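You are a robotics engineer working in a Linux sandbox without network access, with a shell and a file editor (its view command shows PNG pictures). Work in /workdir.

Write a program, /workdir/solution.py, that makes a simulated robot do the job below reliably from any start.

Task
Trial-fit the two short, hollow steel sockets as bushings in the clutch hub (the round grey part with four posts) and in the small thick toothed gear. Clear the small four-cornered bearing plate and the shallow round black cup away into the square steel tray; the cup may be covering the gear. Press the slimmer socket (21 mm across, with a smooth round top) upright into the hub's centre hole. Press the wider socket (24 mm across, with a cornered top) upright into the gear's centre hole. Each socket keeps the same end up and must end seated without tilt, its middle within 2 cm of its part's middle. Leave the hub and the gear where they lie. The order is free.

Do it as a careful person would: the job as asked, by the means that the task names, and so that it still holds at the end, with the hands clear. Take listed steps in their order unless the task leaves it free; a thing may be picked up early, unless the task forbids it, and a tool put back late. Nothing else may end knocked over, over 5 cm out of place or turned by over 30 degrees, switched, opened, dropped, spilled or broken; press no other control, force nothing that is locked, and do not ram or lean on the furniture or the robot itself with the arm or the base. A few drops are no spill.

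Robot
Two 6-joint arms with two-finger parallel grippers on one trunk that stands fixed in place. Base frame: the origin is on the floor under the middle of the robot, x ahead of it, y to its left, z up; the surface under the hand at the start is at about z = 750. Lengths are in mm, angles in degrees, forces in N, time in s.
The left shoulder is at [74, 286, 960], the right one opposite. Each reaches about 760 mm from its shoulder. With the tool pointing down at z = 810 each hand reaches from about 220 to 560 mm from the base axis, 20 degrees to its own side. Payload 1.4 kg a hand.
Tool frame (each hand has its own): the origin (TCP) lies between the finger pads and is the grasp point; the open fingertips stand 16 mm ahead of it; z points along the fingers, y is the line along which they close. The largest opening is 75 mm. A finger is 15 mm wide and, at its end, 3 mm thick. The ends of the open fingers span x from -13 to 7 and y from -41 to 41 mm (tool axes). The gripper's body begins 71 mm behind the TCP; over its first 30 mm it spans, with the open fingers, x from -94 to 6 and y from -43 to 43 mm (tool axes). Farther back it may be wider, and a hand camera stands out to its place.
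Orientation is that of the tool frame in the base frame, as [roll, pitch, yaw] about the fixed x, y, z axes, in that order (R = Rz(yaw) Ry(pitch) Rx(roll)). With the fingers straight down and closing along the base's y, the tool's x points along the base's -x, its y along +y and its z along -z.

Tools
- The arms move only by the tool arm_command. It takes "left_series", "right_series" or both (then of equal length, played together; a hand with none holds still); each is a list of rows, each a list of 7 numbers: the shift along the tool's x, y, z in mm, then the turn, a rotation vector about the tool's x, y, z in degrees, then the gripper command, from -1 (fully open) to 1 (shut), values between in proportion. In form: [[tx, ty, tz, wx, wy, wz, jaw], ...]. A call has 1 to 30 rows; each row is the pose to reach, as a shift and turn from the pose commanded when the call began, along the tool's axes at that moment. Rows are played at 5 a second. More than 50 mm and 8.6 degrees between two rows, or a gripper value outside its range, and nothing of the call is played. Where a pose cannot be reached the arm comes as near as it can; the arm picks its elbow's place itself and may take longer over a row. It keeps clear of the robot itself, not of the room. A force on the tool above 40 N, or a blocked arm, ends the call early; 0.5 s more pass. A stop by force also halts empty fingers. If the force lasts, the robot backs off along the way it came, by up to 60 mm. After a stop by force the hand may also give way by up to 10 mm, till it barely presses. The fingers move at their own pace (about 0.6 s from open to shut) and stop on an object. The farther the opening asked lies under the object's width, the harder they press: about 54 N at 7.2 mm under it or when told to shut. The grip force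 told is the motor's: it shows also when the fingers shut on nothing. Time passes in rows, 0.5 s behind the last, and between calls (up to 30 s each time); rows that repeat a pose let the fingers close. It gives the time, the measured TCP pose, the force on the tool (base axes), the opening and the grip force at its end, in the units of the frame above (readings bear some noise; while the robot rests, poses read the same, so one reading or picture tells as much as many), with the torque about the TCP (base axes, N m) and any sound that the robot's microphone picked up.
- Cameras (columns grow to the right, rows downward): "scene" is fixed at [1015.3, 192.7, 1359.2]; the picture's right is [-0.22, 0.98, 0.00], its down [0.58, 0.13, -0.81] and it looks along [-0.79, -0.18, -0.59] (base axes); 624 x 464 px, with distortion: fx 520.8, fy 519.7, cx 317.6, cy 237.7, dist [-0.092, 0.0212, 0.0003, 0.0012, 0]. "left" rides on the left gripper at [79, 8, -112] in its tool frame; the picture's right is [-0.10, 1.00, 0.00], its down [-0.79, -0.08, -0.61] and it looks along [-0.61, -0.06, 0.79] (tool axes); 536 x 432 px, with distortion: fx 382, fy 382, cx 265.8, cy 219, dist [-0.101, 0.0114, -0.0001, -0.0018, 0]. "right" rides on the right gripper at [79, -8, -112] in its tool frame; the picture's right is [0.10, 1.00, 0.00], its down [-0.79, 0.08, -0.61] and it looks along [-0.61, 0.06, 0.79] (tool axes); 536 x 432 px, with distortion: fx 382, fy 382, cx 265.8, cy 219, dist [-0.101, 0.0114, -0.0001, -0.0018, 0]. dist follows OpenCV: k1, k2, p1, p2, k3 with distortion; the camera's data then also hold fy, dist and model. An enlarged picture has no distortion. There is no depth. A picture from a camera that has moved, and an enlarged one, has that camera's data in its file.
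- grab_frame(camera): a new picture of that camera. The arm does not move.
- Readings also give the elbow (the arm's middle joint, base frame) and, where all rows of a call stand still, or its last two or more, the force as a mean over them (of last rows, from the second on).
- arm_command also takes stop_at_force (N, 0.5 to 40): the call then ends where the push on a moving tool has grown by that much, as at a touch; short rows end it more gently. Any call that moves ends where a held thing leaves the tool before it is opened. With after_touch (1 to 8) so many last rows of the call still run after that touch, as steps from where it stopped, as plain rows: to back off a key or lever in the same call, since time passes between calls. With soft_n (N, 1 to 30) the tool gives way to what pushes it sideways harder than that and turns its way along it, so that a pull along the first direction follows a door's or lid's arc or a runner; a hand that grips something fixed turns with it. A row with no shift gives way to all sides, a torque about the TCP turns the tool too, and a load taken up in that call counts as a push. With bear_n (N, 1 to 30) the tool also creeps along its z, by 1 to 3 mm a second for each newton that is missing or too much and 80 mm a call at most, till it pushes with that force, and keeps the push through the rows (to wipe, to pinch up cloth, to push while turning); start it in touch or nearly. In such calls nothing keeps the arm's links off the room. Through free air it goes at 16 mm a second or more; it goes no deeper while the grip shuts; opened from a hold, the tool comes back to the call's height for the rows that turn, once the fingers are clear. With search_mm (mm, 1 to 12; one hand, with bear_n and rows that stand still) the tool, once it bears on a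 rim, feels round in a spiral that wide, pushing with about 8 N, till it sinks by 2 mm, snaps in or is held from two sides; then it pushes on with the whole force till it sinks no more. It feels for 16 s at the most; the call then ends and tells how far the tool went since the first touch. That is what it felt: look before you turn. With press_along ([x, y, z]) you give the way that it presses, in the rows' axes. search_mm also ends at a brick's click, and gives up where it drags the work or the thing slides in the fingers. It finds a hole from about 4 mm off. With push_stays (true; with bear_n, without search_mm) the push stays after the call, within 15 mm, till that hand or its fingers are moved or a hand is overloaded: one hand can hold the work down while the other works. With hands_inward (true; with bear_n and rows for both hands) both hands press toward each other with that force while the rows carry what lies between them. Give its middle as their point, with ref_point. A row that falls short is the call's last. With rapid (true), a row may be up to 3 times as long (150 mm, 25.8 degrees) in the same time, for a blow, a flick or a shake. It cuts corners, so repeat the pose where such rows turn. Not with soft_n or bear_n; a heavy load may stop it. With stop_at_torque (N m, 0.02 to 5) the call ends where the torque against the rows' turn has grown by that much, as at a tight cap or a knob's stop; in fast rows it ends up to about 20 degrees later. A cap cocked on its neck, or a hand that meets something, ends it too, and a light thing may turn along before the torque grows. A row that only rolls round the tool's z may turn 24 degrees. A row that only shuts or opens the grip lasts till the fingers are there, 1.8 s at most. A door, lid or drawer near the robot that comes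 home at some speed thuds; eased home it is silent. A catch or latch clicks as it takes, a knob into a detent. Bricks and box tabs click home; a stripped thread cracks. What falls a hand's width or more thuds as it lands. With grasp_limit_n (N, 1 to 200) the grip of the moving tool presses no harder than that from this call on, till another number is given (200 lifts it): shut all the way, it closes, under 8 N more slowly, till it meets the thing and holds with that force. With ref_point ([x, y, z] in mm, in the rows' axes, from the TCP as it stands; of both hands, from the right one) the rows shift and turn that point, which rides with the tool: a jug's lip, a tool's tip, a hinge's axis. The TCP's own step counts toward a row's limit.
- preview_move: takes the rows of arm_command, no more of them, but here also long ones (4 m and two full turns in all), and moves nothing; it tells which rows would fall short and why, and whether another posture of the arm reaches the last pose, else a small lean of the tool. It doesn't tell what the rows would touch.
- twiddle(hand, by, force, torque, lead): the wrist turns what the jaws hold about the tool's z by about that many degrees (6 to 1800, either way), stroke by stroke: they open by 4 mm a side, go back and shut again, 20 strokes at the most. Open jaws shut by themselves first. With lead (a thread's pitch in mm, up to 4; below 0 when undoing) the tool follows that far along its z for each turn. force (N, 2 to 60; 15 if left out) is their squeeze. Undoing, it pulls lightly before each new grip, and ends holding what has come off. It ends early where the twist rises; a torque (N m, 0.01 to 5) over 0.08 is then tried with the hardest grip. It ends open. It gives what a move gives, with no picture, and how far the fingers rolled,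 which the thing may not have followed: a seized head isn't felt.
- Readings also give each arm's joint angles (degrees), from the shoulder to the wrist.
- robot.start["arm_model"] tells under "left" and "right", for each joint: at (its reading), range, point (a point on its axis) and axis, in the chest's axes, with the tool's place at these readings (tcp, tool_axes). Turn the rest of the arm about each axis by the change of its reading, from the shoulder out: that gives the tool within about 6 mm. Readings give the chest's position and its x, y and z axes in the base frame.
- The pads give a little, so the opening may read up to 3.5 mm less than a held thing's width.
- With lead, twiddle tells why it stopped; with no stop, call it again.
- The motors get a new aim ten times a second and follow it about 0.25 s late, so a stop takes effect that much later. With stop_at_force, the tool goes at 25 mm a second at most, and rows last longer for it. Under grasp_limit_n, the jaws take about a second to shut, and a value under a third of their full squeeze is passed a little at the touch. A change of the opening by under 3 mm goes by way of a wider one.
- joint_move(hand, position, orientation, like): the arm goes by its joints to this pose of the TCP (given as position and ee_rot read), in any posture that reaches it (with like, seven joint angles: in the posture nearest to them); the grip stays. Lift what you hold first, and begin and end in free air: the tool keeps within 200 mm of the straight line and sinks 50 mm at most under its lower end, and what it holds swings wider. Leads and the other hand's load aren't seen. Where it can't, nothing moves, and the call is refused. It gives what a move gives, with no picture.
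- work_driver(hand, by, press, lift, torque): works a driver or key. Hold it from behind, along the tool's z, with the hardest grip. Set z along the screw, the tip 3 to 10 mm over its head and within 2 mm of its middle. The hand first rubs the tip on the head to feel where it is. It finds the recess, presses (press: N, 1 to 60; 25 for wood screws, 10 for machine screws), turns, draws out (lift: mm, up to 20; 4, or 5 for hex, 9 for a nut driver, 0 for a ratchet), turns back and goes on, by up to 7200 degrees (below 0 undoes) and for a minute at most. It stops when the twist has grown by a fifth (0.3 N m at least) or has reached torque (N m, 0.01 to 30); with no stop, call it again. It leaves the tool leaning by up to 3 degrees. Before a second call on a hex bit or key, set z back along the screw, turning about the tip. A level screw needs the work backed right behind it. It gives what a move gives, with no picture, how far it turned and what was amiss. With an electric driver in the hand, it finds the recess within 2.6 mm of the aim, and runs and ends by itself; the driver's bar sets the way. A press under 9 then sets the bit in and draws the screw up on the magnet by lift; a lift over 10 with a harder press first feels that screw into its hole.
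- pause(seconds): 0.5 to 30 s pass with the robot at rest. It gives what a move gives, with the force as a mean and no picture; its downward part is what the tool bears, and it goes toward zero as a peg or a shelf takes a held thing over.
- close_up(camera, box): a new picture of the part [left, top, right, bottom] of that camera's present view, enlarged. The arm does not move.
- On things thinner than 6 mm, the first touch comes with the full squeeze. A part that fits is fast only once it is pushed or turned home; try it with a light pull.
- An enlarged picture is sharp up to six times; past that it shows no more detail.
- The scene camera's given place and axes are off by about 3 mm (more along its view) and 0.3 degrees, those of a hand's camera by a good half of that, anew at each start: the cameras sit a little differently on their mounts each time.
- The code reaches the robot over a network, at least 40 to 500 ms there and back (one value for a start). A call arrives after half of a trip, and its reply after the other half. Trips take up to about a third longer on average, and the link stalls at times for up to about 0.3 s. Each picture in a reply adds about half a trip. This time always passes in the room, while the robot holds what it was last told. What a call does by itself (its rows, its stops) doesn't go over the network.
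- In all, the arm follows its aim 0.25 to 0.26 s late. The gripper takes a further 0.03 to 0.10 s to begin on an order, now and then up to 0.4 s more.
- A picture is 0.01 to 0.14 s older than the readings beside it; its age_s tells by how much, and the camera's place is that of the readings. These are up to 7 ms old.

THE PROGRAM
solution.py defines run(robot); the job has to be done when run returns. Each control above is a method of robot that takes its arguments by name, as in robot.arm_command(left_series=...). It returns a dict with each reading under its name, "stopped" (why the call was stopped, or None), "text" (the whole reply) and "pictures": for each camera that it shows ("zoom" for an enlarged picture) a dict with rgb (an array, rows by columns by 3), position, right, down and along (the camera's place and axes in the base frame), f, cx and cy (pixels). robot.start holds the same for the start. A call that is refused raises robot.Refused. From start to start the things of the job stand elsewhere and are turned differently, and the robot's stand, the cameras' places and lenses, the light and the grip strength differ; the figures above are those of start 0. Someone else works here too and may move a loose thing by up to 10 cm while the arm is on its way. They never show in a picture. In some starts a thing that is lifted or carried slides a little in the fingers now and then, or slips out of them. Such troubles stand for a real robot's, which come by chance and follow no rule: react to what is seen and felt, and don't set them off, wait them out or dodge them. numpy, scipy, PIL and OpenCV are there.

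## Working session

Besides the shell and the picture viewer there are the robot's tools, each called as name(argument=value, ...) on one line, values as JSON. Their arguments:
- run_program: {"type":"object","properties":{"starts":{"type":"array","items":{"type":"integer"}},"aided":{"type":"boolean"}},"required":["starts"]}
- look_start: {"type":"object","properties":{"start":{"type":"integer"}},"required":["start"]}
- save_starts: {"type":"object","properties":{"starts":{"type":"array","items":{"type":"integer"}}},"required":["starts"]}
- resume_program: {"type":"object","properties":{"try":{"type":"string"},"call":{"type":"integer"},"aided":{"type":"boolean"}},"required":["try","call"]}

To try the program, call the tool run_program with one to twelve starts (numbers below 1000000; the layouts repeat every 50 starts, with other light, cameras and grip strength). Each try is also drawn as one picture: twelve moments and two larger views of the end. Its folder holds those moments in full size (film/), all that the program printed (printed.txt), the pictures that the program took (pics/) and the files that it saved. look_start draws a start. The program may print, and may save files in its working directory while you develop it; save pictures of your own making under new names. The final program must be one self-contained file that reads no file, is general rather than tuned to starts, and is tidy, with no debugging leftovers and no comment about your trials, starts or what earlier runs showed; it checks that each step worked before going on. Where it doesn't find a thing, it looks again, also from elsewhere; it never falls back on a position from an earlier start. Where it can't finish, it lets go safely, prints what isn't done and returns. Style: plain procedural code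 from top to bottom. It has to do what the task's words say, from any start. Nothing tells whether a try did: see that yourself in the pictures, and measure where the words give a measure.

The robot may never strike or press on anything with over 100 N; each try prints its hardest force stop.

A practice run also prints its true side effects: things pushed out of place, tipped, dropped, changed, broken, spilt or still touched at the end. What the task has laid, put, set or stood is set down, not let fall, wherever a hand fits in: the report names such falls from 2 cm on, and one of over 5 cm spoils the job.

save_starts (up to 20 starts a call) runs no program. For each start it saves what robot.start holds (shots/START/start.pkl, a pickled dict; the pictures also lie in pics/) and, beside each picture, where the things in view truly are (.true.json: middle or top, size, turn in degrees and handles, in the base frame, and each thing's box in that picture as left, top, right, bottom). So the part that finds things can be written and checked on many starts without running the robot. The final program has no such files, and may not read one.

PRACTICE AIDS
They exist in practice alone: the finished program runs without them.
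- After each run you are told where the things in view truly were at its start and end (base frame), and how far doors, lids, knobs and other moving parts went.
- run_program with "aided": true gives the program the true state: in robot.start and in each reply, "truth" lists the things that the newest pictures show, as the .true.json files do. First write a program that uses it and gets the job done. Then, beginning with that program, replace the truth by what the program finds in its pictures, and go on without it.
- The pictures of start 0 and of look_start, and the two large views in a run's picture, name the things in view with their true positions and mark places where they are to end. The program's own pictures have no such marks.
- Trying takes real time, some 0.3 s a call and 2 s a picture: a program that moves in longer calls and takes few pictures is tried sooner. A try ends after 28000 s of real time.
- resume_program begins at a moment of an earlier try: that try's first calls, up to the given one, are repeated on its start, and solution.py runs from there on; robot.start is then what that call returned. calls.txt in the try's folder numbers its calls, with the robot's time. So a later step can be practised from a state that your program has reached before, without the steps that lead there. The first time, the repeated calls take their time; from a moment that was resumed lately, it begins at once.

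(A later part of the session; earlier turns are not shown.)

run_program(starts=[108,55,51,52,57,60,61,62], aided=true)

```text
start 108: the program ran to its end; ended at 766 s after 495 calls; force stops 1, the hardest at 40 N; side effects: none; picture: runs/040_start108/film.png
truly, at the start (base frame, mm): clutch lifter plate middle [700.0, 19.0, 756.0], turned -90.0 degrees; steel soaking tray middle [475.0, 272.0, 770.0], turned 38.0 degrees; socket middle [501.0, 78.0, 764.0], turned 119.0 degrees; clutch hub middle [590.0, 39.0, 766.0], turned 2.0 degrees; oil spinner cup middle [510.0, -110.0, 772.0], turned -90.0 degrees; socket middle [464.0, -242.0, 764.0], turned -10.0 degrees; primary drive gear middle [510.0, -110.0, 757.0], turned -90.0 degrees; wire brush middle [415.0, -470.0, 770.0], turned 88.0 degrees
truly, at the end (base frame, mm): clutch lifter plate middle [465.0, 222.0, 760.0], turned -55.0 degrees; steel soaking tray middle [475.0, 272.0, 770.0], turned 38.0 degrees; socket middle [589.0, 38.0, 768.0], turned 137.0 degrees; clutch hub middle [589.0, 39.0, 766.0], turned 2.0 degrees; oil spinner cup middle [504.0, 295.0, 761.0], turned -33.0 degrees; socket middle [511.0, -110.0, 765.0], turned 8.0 degrees; primary drive gear middle [510.0, -110.0, 757.0], turned -93.0 degrees; wire brush middle [415.0, -470.0, 770.0], turned 88.0 degrees; oily grey rag middle [440.0, -750.0, 758.0], its own corners [[501.0, -673.0, 751.0], [535.0, -762.0, 751.0], [411.0, -856.0, 751.0], [351.0, -739.0, 749.0]], 72% lying open
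Starting over: the slim socket is not as it was thought to be
All done.
real 1262 s, cpu 247, calls 495, pics 326

start 55: the program ran to its end; ended at 485 s after 323 calls; force stops 0; side effects: none; picture: runs/040_start55/film.png
truly, at the start (base frame, mm): clutch lifter plate middle [473.0, -375.0, 756.0], turned -135.0 degrees; steel soaking tray middle [460.0, -56.0, 770.0], turned 84.0 degrees; socket middle [373.0, -199.0, 764.0], turned 73.0 degrees; clutch hub middle [414.0, -286.0, 766.0], turned 43.0 degrees; oil spinner cup middle [248.0, -332.0, 772.0], turned -135.0 degrees; socket middle [227.0, -446.0, 764.0], turned 70.0 degrees; primary drive gear middle [248.0, -332.0, 757.0], turned -135.0 degrees; used clutch spring middle [411.0, -491.0, 762.0], turned -168.0 degrees; used clutch spring middle [429.0, -487.0, 762.0], turned -168.0 degrees; used clutch spring middle [448.0, -483.0, 762.0], turned -168.0 degrees; used clutch spring middle [469.0, -507.0, 770.0], turned -135.0 degrees; black side panel middle [427.0, -567.0, 762.0], turned -135.0 degrees; socket extension bar middle [563.0, -418.0, 763.0], turned -135.0 degrees; clutch flange bolt middle [425.0, -589.0, 757.0], turned 30.0 degrees; clutch flange bolt middle [464.0, -576.0, 758.0], turned 11.0 degrees; clutch flange bolt middle [444.0, -593.0, 757.0], turned 19.0 degrees
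truly, at the end (base frame, mm): clutch lifter plate middle [496.0, -25.0, 760.0], turned -91.0 degrees; steel soaking tray middle [460.0, -56.0, 770.0], turned 84.0 degrees; socket middle [414.0, -287.0, 768.0], turned 44.0 degrees; clutch hub middle [414.0, -287.0, 766.0], turned 44.0 degrees; oil spinner cup middle [416.0, -90.0, 761.0], turned -78.0 degrees; socket middle [251.0, -333.0, 765.0], turned 102.0 degrees; primary drive gear middle [251.0, -333.0, 757.0], turned -136.0 degrees; blue plastic scraper middle [21.0, -578.0, 761.0], turned 40.0 degrees; wire brush middle [-74.0, -520.0, 770.0], turned 43.0 degrees; small washer middle [254.0, -783.0, 751.0], turned -135.0 degrees; black side panel middle [427.0, -567.0, 762.0], turned -135.0 degrees; used clutch spring middle [411.0, -491.0, 762.0], turned -168.0 degrees; clutch flange bolt middle [425.0, -589.0, 757.0], turned 30.0 degrees; used clutch spring middle [429.0, -487.0, 762.0], turned -168.0 degrees; clutch flange bolt middle [444.0, -593.0, 757.0], turned 19.0 degrees; new friction plate middle [-59.0, -858.0, 760.0], turned -102.0 degrees
All done.
real 784 s, cpu 152, calls 323, pics 207

start 51: the program ran to its end; ended at 737 s after 372 calls; force stops 0; side effects: none; picture: runs/040_start51/film.png
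truly, at the start (base frame, mm): clutch lifter plate middle [650.0, 69.0, 756.0], turned -90.0 degrees; steel soaking tray middle [408.0, 279.0, 770.0], turned -124.0 degrees; socket middle [464.0, 134.0, 764.0], turned 44.0 degrees; clutch hub middle [560.0, 80.0, 766.0], turned -90.0 degrees; oil spinner cup middle [460.0, -60.0, 772.0], turned -90.0 degrees; socket middle [364.0, -118.0, 764.0], turned -124.0 degrees; primary drive gear middle [460.0, -60.0, 757.0], turned -90.0 degrees; wire brush middle [365.0, -420.0, 770.0], turned 88.0 degrees; blue plastic scraper middle [474.0, -394.0, 761.0], turned 85.0 degrees
truly, at the end (base frame, mm): clutch lifter plate middle [406.0, 327.0, 760.0], turned -83.0 degrees; steel soaking tray middle [408.0, 279.0, 770.0], turned -124.0 degrees; socket middle [561.0, 80.0, 768.0], turned 46.0 degrees; clutch hub middle [561.0, 80.0, 766.0], turned -89.0 degrees; oil spinner cup middle [438.0, 260.0, 761.0], turned -69.0 degrees; socket middle [463.0, -59.0, 765.0], turned -168.0 degrees; primary drive gear middle [463.0, -59.0, 757.0], turned -90.0 degrees; wire brush middle [365.0, -420.0, 770.0], turned 88.0 degrees; oily grey rag middle [390.0, -700.0, 758.0], its own corners [[451.0, -623.0, 751.0], [486.0, -712.0, 751.0], [361.0, -806.0, 751.0], [301.0, -689.0, 749.0]], 72% lying open
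All done.
real 1106 s, cpu 179, calls 372, pics 242

start 52: the program ran to its end; ended at 487 s after 324 calls; force stops 0; side effects: none; picture: runs/040_start52/film.png
truly, at the start (base frame, mm): clutch lifter plate middle [533.0, 164.0, 756.0], turned -109.0 degrees; steel soaking tray middle [355.0, 326.0, 770.0], turned 89.0 degrees; socket middle [266.0, 194.0, 764.0], turned 87.0 degrees; clutch hub middle [342.0, 61.0, 766.0], turned 88.0 degrees; oil spinner cup middle [360.0, -60.0, 772.0], turned -90.0 degrees; socket middle [283.0, -181.0, 764.0], turned 68.0 degrees; primary drive gear middle [360.0, -60.0, 757.0], turned -90.0 degrees; wire brush middle [265.0, -420.0, 770.0], turned 88.0 degrees; used clutch spring middle [588.0, -57.0, 762.0], turned -123.0 degrees; used clutch spring middle [598.0, -41.0, 762.0], turned -123.0 degrees; used clutch spring middle [608.0, -25.0, 762.0], turned -123.0 degrees; low round stool middle [565.0, 403.0, 833.0], turned -90.0 degrees; blue plastic scraper middle [374.0, -394.0, 761.0], turned 85.0 degrees; used clutch spring middle [640.0, -27.0, 770.0], turned -90.0 degrees; small nut middle [604.0, 243.0, 752.0], turned -80.0 degrees; black side panel middle [653.0, -99.0, 762.0], turned -90.0 degrees
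truly, at the end (base frame, mm): clutch lifter plate middle [389.0, 290.0, 760.0], turned -95.0 degrees; steel soaking tray middle [355.0, 326.0, 770.0], turned 89.0 degrees; socket middle [342.0, 61.0, 768.0], turned 44.0 degrees; clutch hub middle [342.0, 61.0, 766.0], turned 89.0 degrees; oil spinner cup middle [319.0, 326.0, 761.0], turned -34.0 degrees; socket middle [364.0, -59.0, 765.0], turned 17.0 degrees; primary drive gear middle [364.0, -59.0, 757.0], turned -84.0 degrees; oily grey rag middle [290.0, -700.0, 758.0], its own corners [[351.0, -623.0, 751.0], [386.0, -712.0, 751.0], [261.0, -806.0, 751.0], [201.0, -689.0, 749.0]], 72% lying open; wire brush middle [265.0, -420.0, 770.0], turned 88.0 degrees; blue plastic scraper middle [374.0, -394.0, 761.0], turned 85.0 degrees; long cover bolt middle [285.0, -890.0, 758.0], turned 166.0 degrees; long cover bolt middle [271.0, -890.0, 758.0], turned -7.0 degrees; long cover bolt middle [306.0, -890.0, 758.0], turned 166.0 degrees; long cover bolt middle [293.0, -890.0, 758.0], turned -14.0 degrees; long cover bolt middle [327.0, -890.0, 758.0], turned 166.0 degrees; steel bolt dish middle [320.0, -890.0, 766.0], turned -90.0 degrees
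All done.
real 838 s, cpu 143, calls 324, pics 206

start 57: the program ran to its end; ended at 965 s after 655 calls; force stops 0; side effects: none; picture: runs/040_start57/film.png
truly, at the start (base frame, mm): clutch lifter plate middle [637.0, 196.0, 756.0], turned -93.0 degrees; steel soaking tray middle [499.0, 249.0, 770.0], turned -90.0 degrees; socket middle [349.0, 199.0, 764.0], turned -142.0 degrees; clutch hub middle [560.0, 80.0, 766.0], turned -90.0 degrees; oil spinner cup middle [460.0, -60.0, 772.0], turned -90.0 degrees; socket middle [538.0, -130.0, 764.0], turned -48.0 degrees; primary drive gear middle [460.0, -60.0, 757.0], turned -90.0 degrees; wire brush middle [365.0, -420.0, 770.0], turned 88.0 degrees; blue plastic scraper middle [474.0, -394.0, 761.0], turned 85.0 degrees; low round stool middle [666.0, 403.0, 833.0], turned -90.0 degrees; used clutch spring middle [688.0, -57.0, 762.0], turned -123.0 degrees; used clutch spring middle [698.0, -41.0, 762.0], turned -123.0 degrees
truly, at the end (base frame, mm): clutch lifter plate middle [637.0, 196.0, 756.0], turned -93.0 degrees; steel soaking tray middle [500.0, 249.0, 770.0], turned -90.0 degrees; socket middle [561.0, 80.0, 768.0], turned -134.0 degrees; clutch hub middle [561.0, 80.0, 766.0], turned -89.0 degrees; oil spinner cup middle [463.0, 250.0, 761.0], turned -56.0 degrees; socket middle [460.0, -58.0, 765.0], turned -35.0 degrees; primary drive gear middle [460.0, -58.0, 757.0], turned -94.0 degrees; wire brush middle [365.0, -420.0, 770.0], turned 88.0 degrees; oily grey rag middle [390.0, -700.0, 758.0], its own corners [[451.0, -623.0, 751.0], [485.0, -712.0, 751.0], [361.0, -806.0, 751.0], [301.0, -689.0, 749.0]], 72% lying open; blue plastic scraper middle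 [474.0, -394.0, 761.0], turned 85.0 degrees
Starting over: the plate is not where it was thought to be
Starting over: the plate is not where it was thought to be
Starting over: the plate is not where it was thought to be
Starting over: the plate is not where it was thought to be
Starting over: the plate is not where it was thought to be
Starting over: the plate is not where it was thought to be
Starting over: the plate is not where it was thought to be
Starting over: the plate is not where it was thought to be
Starting over: the plate is not where it was thought to be
Starting over: the plate is not where it was thought to be
Not done: plate
real 1495 s, cpu 326, calls 655, pics 458

start 60: the program ran to its end; ended at 534 s after 329 calls; force stops 0; side effects: none; picture: runs/040_start60/film.png
truly, at the start (base frame, mm): clutch lifter plate middle [600.0, -31.0, 756.0], turned -90.0 degrees; steel soaking tray middle [369.0, 206.0, 770.0], turned -147.0 degrees; socket middle [330.0, -115.0, 764.0], turned 56.0 degrees; clutch hub middle [510.0, -20.0, 766.0], turned -90.0 degrees; oil spinner cup middle [410.0, -160.0, 772.0], turned -90.0 degrees; socket middle [418.0, -348.0, 764.0], turned -126.0 degrees; primary drive gear middle [410.0, -160.0, 757.0], turned -90.0 degrees; wire brush middle [315.0, -520.0, 770.0], turned 88.0 degrees; blue plastic scraper middle [424.0, -494.0, 761.0], turned 85.0 degrees; used clutch spring middle [638.0, -157.0, 762.0], turned -123.0 degrees; used clutch spring middle [648.0, -141.0, 762.0], turned -123.0 degrees; used clutch spring middle [658.0, -125.0, 762.0], turned -123.0 degrees
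truly, at the end (base frame, mm): clutch lifter plate middle [418.0, 196.0, 760.0], turned -76.0 degrees; steel soaking tray middle [369.0, 206.0, 770.0], turned -147.0 degrees; socket middle [510.0, -20.0, 768.0], turned 45.0 degrees; clutch hub middle [510.0, -20.0, 766.0], turned -90.0 degrees; oil spinner cup middle [338.0, 185.0, 761.0], turned -65.0 degrees; socket middle [410.0, -160.0, 765.0], turned -121.0 degrees; primary drive gear middle [410.0, -160.0, 757.0], turned -90.0 degrees; wire brush middle [315.0, -520.0, 770.0], turned 88.0 degrees; blue plastic scraper middle [424.0, -494.0, 761.0], turned 85.0 degrees; oily grey rag middle [340.0, -800.0, 758.0], its own corners [[401.0, -723.0, 751.0], [435.0, -812.0, 751.0], [311.0, -906.0, 751.0], [251.0, -789.0, 749.0]], 72% lying open
All done.
real 914 s, cpu 145, calls 329, pics 210

start 61: the program ran to its end; ended at 629 s after 358 calls; force stops 0; side effects: none; picture: runs/040_start61/film.png
truly, at the start (base frame, mm): clutch lifter plate middle [650.0, 69.0, 756.0], turned -90.0 degrees; steel soaking tray middle [421.0, 309.0, 770.0], turned -147.0 degrees; socket middle [400.0, -66.0, 764.0], turned -111.0 degrees; clutch hub middle [433.0, 96.0, 766.0], turned -168.0 degrees; oil spinner cup middle [460.0, -60.0, 772.0], turned -90.0 degrees; socket middle [536.0, -199.0, 764.0], turned -122.0 degrees; primary drive gear middle [460.0, -60.0, 757.0], turned -90.0 degrees; wire brush middle [365.0, -420.0, 770.0], turned 88.0 degrees
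truly, at the end (base frame, mm): clutch lifter plate middle [408.0, 260.0, 760.0], turned -46.0 degrees; steel soaking tray middle [421.0, 309.0, 770.0], turned -147.0 degrees; socket middle [433.0, 96.0, 768.0], turned -78.0 degrees; clutch hub middle [433.0, 96.0, 766.0], turned -168.0 degrees; oil spinner cup middle [449.0, 327.0, 761.0], turned -28.0 degrees; socket middle [460.0, -60.0, 765.0], turned -109.0 degrees; primary drive gear middle [460.0, -60.0, 757.0], turned -90.0 degrees; wire brush middle [365.0, -420.0, 770.0], turned 88.0 degrees; oily grey rag middle [390.0, -700.0, 758.0], its own corners [[451.0, -623.0, 751.0], [486.0, -712.0, 751.0], [361.0, -806.0, 751.0], [301.0, -689.0, 749.0]], 72% lying open; blue plastic scraper middle [474.0, -394.0, 761.0], turned 85.0 degrees
All done.
real 1024 s, cpu 155, calls 358, pics 222

start 62: the program ran to its end; ended at 772 s after 503 calls; force stops 0; side effects: none; picture: runs/040_start62/film.png
truly, at the start (base frame, mm): clutch lifter plate middle [550.0, 19.0, 756.0], turned -90.0 degrees; steel soaking tray middle [325.0, 243.0, 770.0], turned 33.0 degrees; socket middle [289.0, 21.0, 764.0], turned 112.0 degrees; clutch hub middle [395.0, 26.0, 766.0], turned 100.0 degrees; oil spinner cup middle [360.0, -110.0, 772.0], turned -90.0 degrees; socket middle [273.0, -223.0, 764.0], turned 147.0 degrees; primary drive gear middle [360.0, -110.0, 757.0], turned -90.0 degrees; used clutch spring middle [588.0, -107.0, 762.0], turned -123.0 degrees; used clutch spring middle [598.0, -91.0, 762.0], turned -123.0 degrees; used clutch spring middle [608.0, -75.0, 762.0], turned -123.0 degrees; low round stool middle [566.0, 353.0, 833.0], turned -90.0 degrees; small nut middle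 [604.0, 193.0, 752.0], turned -80.0 degrees; wire brush middle [265.0, -470.0, 770.0], turned 88.0 degrees; used clutch spring middle [640.0, -77.0, 770.0], turned -90.0 degrees; black side panel middle [653.0, -149.0, 762.0], turned -90.0 degrees; blue plastic scraper middle [374.0, -444.0, 761.0], turned 85.0 degrees
truly, at the end (base frame, mm): clutch lifter plate middle [310.0, 194.0, 760.0], turned -109.0 degrees; steel soaking tray middle [325.0, 243.0, 770.0], turned 33.0 degrees; socket middle [395.0, 26.0, 768.0], turned 100.0 degrees; clutch hub middle [395.0, 26.0, 766.0], turned 100.0 degrees; oil spinner cup middle [352.0, 262.0, 761.0], turned -26.0 degrees; socket middle [360.0, -110.0, 765.0], turned 171.0 degrees; primary drive gear middle [360.0, -110.0, 757.0], turned -91.0 degrees; wire brush middle [265.0, -470.0, 770.0], turned 88.0 degrees; oily grey rag middle [290.0, -750.0, 758.0], its own corners [[351.0, -673.0, 751.0], [385.0, -762.0, 751.0], [261.0, -856.0, 751.0], [201.0, -739.0, 749.0]], 72% lying open; blue plastic scraper middle [374.0, -444.0, 761.0], turned 85.0 degrees
Starting over: the left arm was stopped: stopped in row 9 (left hand): the held thing left the tool; the commanded pose is now the measured one
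Starting over: the plate is not where it was thought to be
Starting over: the socket sits askew in the fingers
All done.
real 1269 s, cpu 232, calls 503, pics 319
```

```bash
cd /workdir && ls && wc -l src/*.py && cat build.sh && cat src/10_vision.py
```

```text
__pycache__
build.sh
dev
kin.py
lg.sh
mf.py
mont.py
pics
runs
shots
show.sh
solution.py
src
src_bak1
src_bak2
src_bak3
src_bak4
src_bak5
start0
steps.sh
summ.py
summ2.py
t1.py
t2.py
t3.py
t4.py
t5.py
t6.py
t7.py
t8.py
tilts.sh
v
  470 src/10_vision.py
  306 src/20_arm.py
  326 src/30_survey.py
  213 src/40_plan.py
  179 src/50_handle.py
  150 src/60_press.py
   63 src/70_run.py
 1707 total
#!/bin/bash
cd /workdir; cat src/*.py dev/hook.py "$@" > solution.py; python -m py_compile solution.py && python -m pyflakes solution.py 2>/dev/null | head
import contextlib
import itertools

import cv2
import numpy as np
from scipy.optimize import least_squares
from scipy.spatial.transform import Rotation

TABLE = 750.0
UP = np.array([0.0, 0.0, 1.0])
HANDS = ("left", "right")
BASE = {"left": np.array([60.0, 300.0, 960.0]), "right": np.array([60.0, -300.0, 960.0])}


# ---------------------------------------------------------------- geometry

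def turn(vector):
    """Rotation matrix of a rotation vector in degrees."""
    return cv2.Rodrigues(np.radians(np.asarray(vector, float)))[0]


def turn_vector(rot):
    return Rotation.from_matrix(rot).as_rotvec(degrees=True)


def norm(vectors):
    return np.linalg.norm(vectors, axis=-1)


def unit(vectors):
    return vectors / (norm(vectors)[..., None] + 1e-9)


def bearing(vector):
    return np.degrees(np.arctan2(vector[1], vector[0]))


def yaw_of(part):
    return bearing(part["rot"][:, 0])


def wrap(angle, period):
    return (angle + period / 2) % period - period / 2


def standing(kind, foot, yaw):
    return {"kind": kind, "pos": np.asarray(foot, float), "rot": turn([0, 0, yaw])}


def shifted(pose, shift):
    return dict(pose, pos=pose["pos"] + shift)


def placed(frame, points):
    return frame["pos"] + points @ frame["rot"].T


def compose(frame, local):
    return dict(local, pos=frame["pos"] + frame["rot"] @ local["pos"], rot=frame["rot"] @ local["rot"])


def relative(frame, pose):
    return dict(pose, pos=(pose["pos"] - frame["pos"]) @ frame["rot"], rot=frame["rot"].T @ pose["rot"])


def nudged(thing, change):
    """A copy of a camera or part, shifted by change[:3] and turned by change[3:]."""
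    return dict(thing, pos=thing["pos"] + change[:3], rot=turn(change[3:]) @ thing["rot"])


# ---------------------------------------------------------------- cameras

def view_of(picture):
    u, _, vt = np.linalg.svd(np.array([picture["right"], picture["down"], picture["along"]], float).T)
    return {"rgb": np.asarray(picture["rgb"], np.float32),
            "pos": np.array(picture["position"], float), "rot": u @ vt,
            "f": np.array([picture["f"], picture.get("fy", picture["f"])], float),
            "c": np.array([picture["cx"], picture["cy"]], float),
            "dist": np.array(picture.get("dist", np.zeros(5)), float)}


def project(view, points):
    local = (np.asarray(points, float) - view["pos"]) @ view["rot"]
    depth = np.maximum(local[..., 2], 1.0)
    x, y = np.clip(local[..., 0] / depth, -1.5, 1.5), np.clip(local[..., 1] / depth, -1.5, 1.5)
    if view["dist"].any():
        k1, k2, p1, p2, k3 = view["dist"]
        r2 = x * x + y * y
        gain = 1 + r2 * (k1 + r2 * (k2 + r2 * k3))
        x, y = (x * gain + 2 * p1 * x * y + p2 * (r2 + 2 * x * x),
                y * gain + p1 * (r2 + 2 * y * y) + 2 * p2 * x * y)
    return np.stack([x, y], -1) * view["f"] + view["c"]


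def on_level(view, pixels, z):
    """Where the rays through these pixels meet the horizontal plane at height z."""
    lens = np.array([[view["f"][0], 0, view["c"][0]], [0, view["f"][1], view["c"][1]], [0, 0, 1]])
    flat = cv2.undistortPoints(np.asarray(pixels, float).reshape(-1, 1, 2), lens, view["dist"])[:, 0]
    rays = np.c_[flat, np.ones(len(flat))] @ view["rot"].T
    return view["pos"] + rays * ((z - view["pos"][2]) / np.minimum(rays[:, 2:], -0.05))


def in_picture(view, pixels, border=3):
    size = np.array(view["rgb"].shape[1::-1])
    return ((pixels >= border) & (pixels < size - 1 - border)).all(-1)


def sample(image, pixels):
    return cv2.remap(image, pixels.astype(np.float32), None, cv2.INTER_LINEAR, borderMode=cv2.BORDER_REPLICATE)


def blur(image, sigma):
    return cv2.GaussianBlur(image, (0, 0), sigma)


def peaks(image, count, apart):
    """The image's highest values that lie this far apart, each with its row and column."""
    image, found = np.array(image, np.float32), []
    for _ in range(count):
        _, value, _, place = cv2.minMaxLoc(image)
        cv2.circle(image, place, apart, -9, -1)
        found.append((value, place[::-1]))
    return found


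def top_view(view, image, corner, shape, cell, z):
    """The plane at height z as seen from straight above (rows along x), and where it is in view."""
    xs, ys = (corner[k] + 4 * cell * np.arange(shape[k] // 4 + 2) for k in (0, 1))
    sparse = project(view, np.dstack(np.broadcast_arrays(xs[:, None], ys, z))).astype(np.float32)
    pixels = cv2.warpAffine(sparse, 4 * np.eye(2, 3), (int(shape[1]), int(shape[0])))
    return sample(image, pixels), in_picture(view, pixels)


def stitched(tiles):
    """One large picture from overlapping enlargements of a fixed camera."""
    f = np.mean([tile["f"][0] for tile in tiles])
    size = np.array(tiles[0]["rgb"].shape[1::-1])
    low = np.min([-tile["c"] / tile["f"] for tile in tiles], 0) * f
    high = np.max([(size - tile["c"]) / tile["f"] for tile in tiles], 0) * f
    ramps = [np.minimum(np.arange(n), np.arange(n)[::-1]).clip(0, 40) for n in size]
    feather = np.outer(ramps[1], ramps[0]).astype(np.float32)[..., None]
    total = np.zeros((*(high - low).astype(int)[::-1], 4), np.float32)
    for tile in tiles:
        scale = f / tile["f"]
        corner = -tile["c"] * scale - low
        (left, top), (width, height) = corner.astype(int), (size * scale).astype(int)
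        window = total[top:top + height, left:left + width]
        window += cv2.warpAffine(np.dstack([tile["rgb"] * feather, feather]),
                                 np.c_[np.diag(scale), corner - (left, top)], window.shape[1::-1])
    return dict(tiles[0], rgb=total[..., :3] / (total[..., 3:] + 1e-6), f=np.array([f, f]), c=-low)


def cropped(view, point, radius):
    """The part of a large picture that lies round this point."""
    size, half = np.array(view["rgb"].shape[1::-1]), radius * view["f"][0] / norm(point - view["pos"])
    low = np.clip(project(view, point) - half, 0, size - 16).astype(int)
    high = np.clip(project(view, point) + half, low + 16, size).astype(int)
    return dict(view, rgb=view["rgb"][low[1]:high[1], low[0]:high[0]], c=view["c"] - low)


# ---------------------------------------------------------------- locating a camera by the bench's grain

MAP_CORNER = np.array([-50.0, -850.0])
MAP_CELL = 0.75
MAP_SHAPE = np.array([1400, 2260])
GRAIN_SEARCHES = ((0, (24, 3)), (0, (45, 8, 3)), (0, (80, 8, 3)), (-18, (60, 8, 3)), (18, (60, 8, 3)))


def grain(view, corner, shape):
    """The fine mottling of the bench top, freed of shading."""
    grey, seen = top_view(view, blur(view["rgb"].mean(2), 0.6), corner, shape, MAP_CELL, TABLE)
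    weight = seen.astype(np.float32)
    fine, coarse = (blur(np.log(grey + 12) * weight, s) / (blur(weight, s) + 1e-6) for s in (1.2, 5.3))
    return np.tanh((fine - coarse) / 0.05) * weight


def peak_offset(before, peak, after):
    return 0.5 * (after - before) / np.maximum(2 * peak - before - after, 1e-6)


def grain_matches(view, chart, search, stride):
    """Pixels of the view, and the places on the chart that show the same patch of bench."""
    half = 18
    middle = on_level(view, [[view["c"][0], 100]], TABLE)[0, :2]
    span = min(1.2 * (view["pos"][2] - TABLE) + 80, 280)
    low, high = (np.clip((middle + s - MAP_CORNER) / MAP_CELL, search, MAP_SHAPE - search).astype(int)
                 for s in (-span, span))
    found = []
    if (high - low).min() > 2 * half:
        seen = grain(view, MAP_CORNER + low * MAP_CELL, high - low)
        for i in range(half, seen.shape[0] - half, stride):
            for j in range(half, seen.shape[1] - half, stride):
                patch = seen[i - half:i + half + 1, j - half:j + half + 1]
                if np.count_nonzero(patch) < 0.99 * patch.size:
                    continue
                row, col, wide = low[0] + i, low[1] + j, half + search
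                fit = cv2.matchTemplate(chart[row - wide:row + wide + 1, col - wide:col + wide + 1], patch,
                                        cv2.TM_CCOEFF_NORMED)
                _, best, _, (q, p) = cv2.minMaxLoc(fit)
                if best > 0.5 and 0 < min(p, q) and max(p, q) < 2 * search:
                    found.append([row, col, row - search + p + peak_offset(*fit[p - 1:p + 2, q]),
                                  col - search + q + peak_offset(*fit[p, q - 1:q + 2])])
    places = MAP_CORNER + np.reshape(found, (-1, 2, 2)) * MAP_CELL
    places = np.concatenate([places, np.full((len(places), 2, 1), TABLE)], -1)
    return places[:, 0], places[:, 1]


def aligned(view, chart, searches):
    """The view with its camera moved so that the grain that it shows meets the chart's, or None."""
    change = np.zeros(6)
    for search in searches:
        guess = nudged(view, change)
        expected, places = grain_matches(guess, chart, search, 26 if search > 10 else 16)
        if len(places) < 12:
            return None
        if search > 10:
            keep = cv2.findHomography(expected[:, :2], places[:, :2], cv2.RANSAC, 2.0)[1].ravel() > 0
            expected, places = expected[keep], places[keep]
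        pixels = project(guess, expected)

        def misfit(x):
            return np.r_[(project(nudged(view, x), places) - pixels).ravel(), x / 50]

        change = least_squares(misfit, change, loss="soft_l1", f_scale=0.5).x
        change = least_squares(misfit, change, loss="cauchy", f_scale=0.25).x
    agreeing = (norm(misfit(change)[:-6].reshape(-1, 2)) < 0.8).sum()
    return dict(nudged(view, change), agreeing=agreeing) if agreeing >= 30 and norm(change[3:]) < 14 else None


def located(guess, chart):
    """The view with its camera where the bench's grain shows it to be, or None. A large correction is checked again."""
    view = next(filter(None, (aligned(shifted(guess, rise * UP), chart, searches) for rise, searches in GRAIN_SEARCHES)), None)
    if view and (norm(view["pos"] - guess["pos"]) > 8 or norm(view["rot"] - guess["rot"]).max() > 0.04):
        view = max(view, aligned(view, chart, (30, 8, 3)) or view, key=lambda found: found["agreeing"])
    return view


# ---------------------------------------------------------------- the parts' edges

def ring(radius, z, middle=(0, 0)):
    """Rows of [point, tangent] along a level circle."""
    a = np.linspace(0, 2 * np.pi, int(np.clip(6 * radius, 24, 150)), endpoint=False)
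    return np.c_[middle[0] + radius * np.cos(a), middle[1] + radius * np.sin(a), 0 * a + z, -np.sin(a), np.cos(a), 0 * a]


def line(start, end, count):
    return np.c_[np.linspace(start, end, count), np.tile(unit(np.subtract(end, start).astype(float)), (count, 1))]


def spun(edges, rot):
    return np.c_[edges[:, :3] @ rot.T, edges[:, 3:] @ rot.T]


def all_round(edges, times):
    return np.vstack([spun(edges, turn([0, 0, 360 * k / times])) for k in range(times)])


SOCKETS = ("wide", "slim")
SOCKET_RADIUS, SOCKET_HEIGHT, SOCKET_FLOOR = 9.2, 28.0, 12.5
SOCKET_FOOT = np.vstack([ring(9.2, 0.7), ring(9.2, 9.5), all_round(line([6.2, 0.6, 0.1], [0.6, 6.2, 0.1], 10), 4)])
FLATS = {"slim": 18.0, "wide": 21.0}
EDGES = {
    "hub": np.vstack([ring(12.6, 18), ring(37.2, 21), ring(51.3, 5.5), ring(55.6, 5.5)]),
    "posts": np.vstack([ring(12.5, 18), ring(37.2, 20.8),
                        all_round(np.vstack([ring(r, 31.8, middle=(25.6, 0)) for r in (3.1, 4.9)]), 4)]),
    "cup": np.vstack([ring(27.9, 13.5), ring(24.5, 13.5), ring(11, 7.5), ring(6, 7.5)]),
    "upturned cup": np.vstack([ring(24.9, 15.1), ring(27.9, 11.9)]),
    "gear": np.vstack([ring(26.2, 14.5), ring(21.7, 13.9), ring(12.9, 13.9), ring(8.7, 13.9)]),
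    "plate": np.vstack([ring(9.6, 11), ring(13.4, 11), ring(15.6, 11),
                        all_round(np.vstack([line([26.2, -17, 5], [26.2, 17, 5], 30),
                                             ring(5.9, 5, middle=(17.5, 17.5)),
                                             ring(3.3, 5, middle=(17.5, 17.5))]), 4)]),
    "upturned plate": all_round(np.vstack([line([26.5, -17, 12.2], [26.5, 17, 12.2], 30), ring(3.2, 12.2, middle=(18, 18)),
                                           ring(8.5, 12.2, middle=(18, 18))[:13]]), 4),
    "tray": all_round(line([84, -68, 39], [84, 68, 39], 70), 4),
    "stool": ring(55, 167),
    "slim": np.vstack([SOCKET_FOOT, ring(9.25, 26.8),
                       all_round(np.vstack([line([-3.4, 7.05, 28], [3.4, 7.05, 28], 10),
                                            line([8.1, 0, 16], [8.1, 0, 26], 5)]), 6)]),
    "wide": np.vstack([SOCKET_FOOT,
                       all_round(np.vstack([line([-2.8, 8.55, 28], [2.8, 8.55, 28], 7),
                                            line([9.15, -0.7, SOCKET_FLOOR], [9.15, 0.7, SOCKET_FLOOR], 3),
                                            line([-3.55, 8.5, 13], [-3.55, 8.5, 26], 9),
                                            line([3.55, 8.5, 13], [3.55, 8.5, 26], 9)]), 6)]),
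}
YAWS = {"plate": range(0, 90, 4), "upturned plate": range(0, 90, 4), "tray": range(0, 90, 2), "posts": range(0, 90, 3),
        "slim": range(0, 60, 6), "wide": range(0, 60, 6)}


def resting(kind, spot, yaw, tilt, roll=0):
    """A socket that rests on this spot with its top tipped by tilt towards yaw."""
    rot = turn([0, tilt, 0]) @ turn([0, 0, roll])
    middle = (FLATS[kind] if 45 < abs(tilt) < 135 else SOCKET_HEIGHT) / 2 * UP
    return dict(standing(kind, spot, yaw), tilt=tilt, body={"pos": middle - SOCKET_HEIGHT / 2 * rot[:, 2], "rot": rot})


def postures(kind, spot):
    """The ways in which a socket can rest on this spot: upright, on its side and on its head."""
    return [[resting(kind, spot, yaw, 0) for yaw in YAWS[kind]],
            [resting(kind, spot, yaw, tilt, roll) for yaw in range(0, 360, 8) for tilt in (80, 90) for roll in (30, 90, 150)],
            [resting(kind, spot, yaw, 180) for yaw in range(0, 180, 6)]]


def tilt_of(part):
    return part.get("tilt", 0)


def is_lying(part):
    return 45 < tilt_of(part) < 135


def body_of(part):
    """The part's own frame, with z from its foot to its top."""
    return compose(part, part["body"]) if tilt_of(part) else part


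def middle_of(part):
    return placed(body_of(part), EDGES[part["kind"]][:, 2].max() / 2 * UP)


def socket_edges(socket, eye):
    """The edges of a socket that show from that direction: those it does not hide itself, and its flanks.

    On its side it also shows streaks of light along its length."""
    kind = socket["kind"]
    edges, slant = EDGES[kind], max(norm(eye[:2]), 1e-3)
    points, way = edges[:, :3], eye / slant
    z, ahead = points[:, 2], points[:, :2] @ way[:2]
    within = np.sqrt((ahead ** 2 + SOCKET_RADIUS ** 2 - norm(points[:, :2]) ** 2).clip(0)) - ahead
    out = points + within[:, None] * way
    shown = (within < 0.2 + (z == SOCKET_HEIGHT) * (kind == "wide")) & (ahead > 1.5)
    shown |= (z >= SOCKET_FLOOR) & (out[:, 2] > SOCKET_HEIGHT + (kind == "slim") * (z < 26.5)) & (eye[2] > 0.12)
    shown |= (z < 1) & (eye[2] < -0.12)
    if kind == "wide":
        shown |= (abs(wrap(bearing(out.T), 60)) < 5) & (np.minimum(z, out[:, 2]) > SOCKET_FLOOR)
    shown &= (0.618 * np.arange(len(edges)) % 1) ** 2 < 1 - (edges[:, 3:] @ eye) ** 2
    flank = line([SOCKET_RADIUS, 0, 2], [SOCKET_RADIUS, 0, 25], int(2 + 24 * slant))
    sides = (-90, 90) + (-45, -15, 15, 45) * is_lying(socket)
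    return np.vstack([edges[shown]] + [spun(flank, turn([0, 0, bearing(eye) + side])) for side in sides])


def outline(view, part):
    """Points and tangents of those edges of the part that the camera can see."""
    body = body_of(part)
    if part["kind"] in SOCKETS:
        edges = socket_edges(part, unit(view["pos"] - middle_of(part)) @ body["rot"])
        edges = edges[edges[:, 2] > part.get("sunk", 0)]
    else:
        edges = part["edges"] if "edges" in part else EDGES[part["kind"]]
    return placed(body, edges[:, :3]), edges[:, 3:] @ body["rot"].T


def edge_field(rgb, sigma):
    """Edge directions as doubled-angle vectors, and their squared strength, over all three colours."""
    field = np.zeros(rgb.shape, np.float32)
    for colour in range(3):
        logs = blur(np.log(rgb[..., colour] + 12), sigma)
        gx, gy = (cv2.Scharr(logs, -1, k, 1 - k, scale=1 / 32 / np.sqrt(3)) for k in (1, 0))
        field += cv2.merge([gx * gx - gy * gy, 2 * gx * gy, gx * gx + gy * gy])
    return field


def candidates(view, kind, low, high, count, foot=TABLE):
    """The places between the corners low and high where the picture's edges best match the part's."""
    cell = 1.5 if kind in ("tray", "stool") else 0.7
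    edges = EDGES[kind]
    half = int(norm(edges[:, :2]).max() / cell) + 3
    corner = np.asarray(low[:2]) - half * cell
    shape = ((np.asarray(high[:2]) - low[:2]) / cell).astype(int) + 2 * half + 1
    pixels_per_cell = cell * view["f"][0] / norm(view["pos"] - np.r_[corner + shape * cell / 2, foot])
    image = blur(view["rgb"], 0.4 * pixels_per_cell)
    fields = {}
    for z in np.unique(edges[:, 2]):
        rgb, seen = top_view(view, image, corner, shape, cell, foot + z)
        field = edge_field(rgb, 0.5)
        fields[z] = [blur(field[..., k] * seen / (field[..., 2] + 0.04 ** 2), 0.7) for k in (0, 1)]
    best, best_yaw = np.full(shape, -1, np.float32), np.zeros(shape, np.float32)
    for yaw in YAWS.get(kind, [0.0]):
        spin = turn([0, 0, yaw]).T
        cells = np.round(edges[:, :3] @ spin / cell).astype(int) + half
        tx, ty, _ = (edges[:, 3:6] @ spin).T
        match = 0
        for z, field in fields.items():
            for layer, weight in zip(field, (tx * tx - ty * ty, -2 * tx * ty)):
                kernel = np.zeros((2 * half + 1, 2 * half + 1), np.float32)
                np.add.at(kernel, (cells[:, 0], cells[:, 1]), weight * (edges[:, 2] == z) / len(edges))
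                match = match + cv2.filter2D(layer, -1, kernel)
        best_yaw[match > best] = yaw
        best = np.maximum(best, match)
    inner = np.s_[half:-half, half:-half]
    return [standing(kind, [low[0] + i * cell, low[1] + j * cell, foot], best_yaw[inner][i, j])
            for match, (i, j) in peaks(best[inner], count, max(3, half // 5)) if match > 0.1]


def overlaid(view, guesses):
    """Each guess at a part's attitude, shifted on its level to where its outline best meets the picture's edges."""
    kind, middle, half, span = guesses[0]["kind"], middle_of(guesses[0]), 32, 20
    cell = 0.6 if kind in SOCKETS else 1.05
    step = cell * view["f"][0] / norm(middle - view["pos"])
    view = cropped(view, middle, 60 * cell)
    centre = project(view, middle)
    pixels = centre + step * (np.dstack(np.indices([2 * (half + span) + 1] * 2)[::-1]) - half - span)
    field = edge_field(sample(blur(view["rgb"], 0.4 * step), pixels), 0.5)
    field = blur(field[..., :2] * in_picture(view, pixels)[..., None] / (field[..., 2:] + 0.03 ** 2), 0.7)
    windows = np.lib.stride_tricks.sliding_window_view(field, [2 * span + 1] * 2, (0, 1))
    found = []
    for guess in guesses:
        points, tangents = outline(view, guess)
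        pixels = project(view, points)
        tx, ty = unit(project(view, points + 0.1 * tangents) - pixels).T
        columns, rows = (np.round((pixels - centre) / step).astype(int).clip(-half, half) + half).T
        match = np.tensordot(np.float32([ty * ty - tx * tx, -2 * tx * ty]).T, windows[rows, columns], 2)
        _, best, _, place = cv2.minMaxLoc(match / len(points))
        shift = on_level(view, centre + step * np.subtract(place, span), middle[2])[0] - middle
        found.append(dict(shifted(guess, shift), score=best))
    return found


def edge_profiles(view, part, offsets):
    """For each visible model point: its pixel, its normal, and the edge strength across it."""
    if "field" not in view:
        view["field"] = edge_field(view["rgb"], 0.9)
    points, tangents = outline(view, part)
    pixels = project(view, points)
    normals = unit(project(view, points + 0.1 * tangents) - pixels) @ [[0, 1], [-1, 0]]
    keep = in_picture(view, pixels)
    if "hidden" in view:
        keep &= sample(view["hidden"], pixels[None])[0] == 0
    field = sample(view["field"], pixels[:, None] + normals[:, None] * offsets[:, None])
    nx, ny = normals.T[..., None]
    across = field[..., 0] * (nx * nx - ny * ny) + field[..., 1] * 2 * nx * ny
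    return points[keep], pixels[keep], normals[keep], across[keep], field[keep, :, 2], keep.mean()


def fitted(views, part, freedom=None):
    """The part moved onto the pictures' edges, with a score from 0 to 1 for how well they agree.

    freedom tells how far each of the six coordinates may be expected to change."""
    if freedom is None:
        freedom = [5, 5, 0, 0, 0, 5 * (part["kind"] in YAWS)]
    x = np.zeros(6)
    for reach in (1.6, 1.0, 0.6):
        now = nudged(part, x * freedom)
        terms = []
        for view in views:
            scale = view["f"][0] / norm(part["pos"] - view["pos"])
            offsets = np.linspace(-1, 1, 17) * max(reach * scale, 2.0)
            points, pixels, normals, across, power, _ = edge_profiles(view, now, offsets)
            strength = across / np.sqrt(power + 1e-6)
            rows, k = np.arange(len(points)), strength[:, 1:-1].argmax(1) + 1
            peak = strength[rows, k].clip(0)
            fine = peak_offset(strength[rows, k - 1], peak, strength[rows, k + 1]).clip(-1, 1)
            targets = pixels + normals * (offsets[k] + fine * (offsets[1] - offsets[0]))[:, None]
            terms.append((view, (points - now["pos"]) @ now["rot"], targets,
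                          normals * (peak / (peak + 0.02) / scale)[:, None]))

        def misfit(x):
            moved = nudged(part, x * freedom)
            return np.concatenate([0.3 * x] + [
                ((project(view, moved["pos"] + local @ moved["rot"].T) - targets) * weights).sum(1)
                for view, local, targets, weights in terms])

        x = least_squares(misfit, x, loss="soft_l1", f_scale=0.1).x
    part = nudged(part, x * freedom)
    scores = []
    for view in views:
        scale = view["f"][0] / norm(part["pos"] - view["pos"])
        _, _, _, across, power, shown = edge_profiles(view, part, np.linspace(-1, 1, 5) * max(0.3 * scale, 0.7))
        scores.append((across / (power + 0.02 ** 2)).max(1).mean() if shown > 0.3 else 0.0)
    return dict(part, score=float(np.mean(scores)))
```

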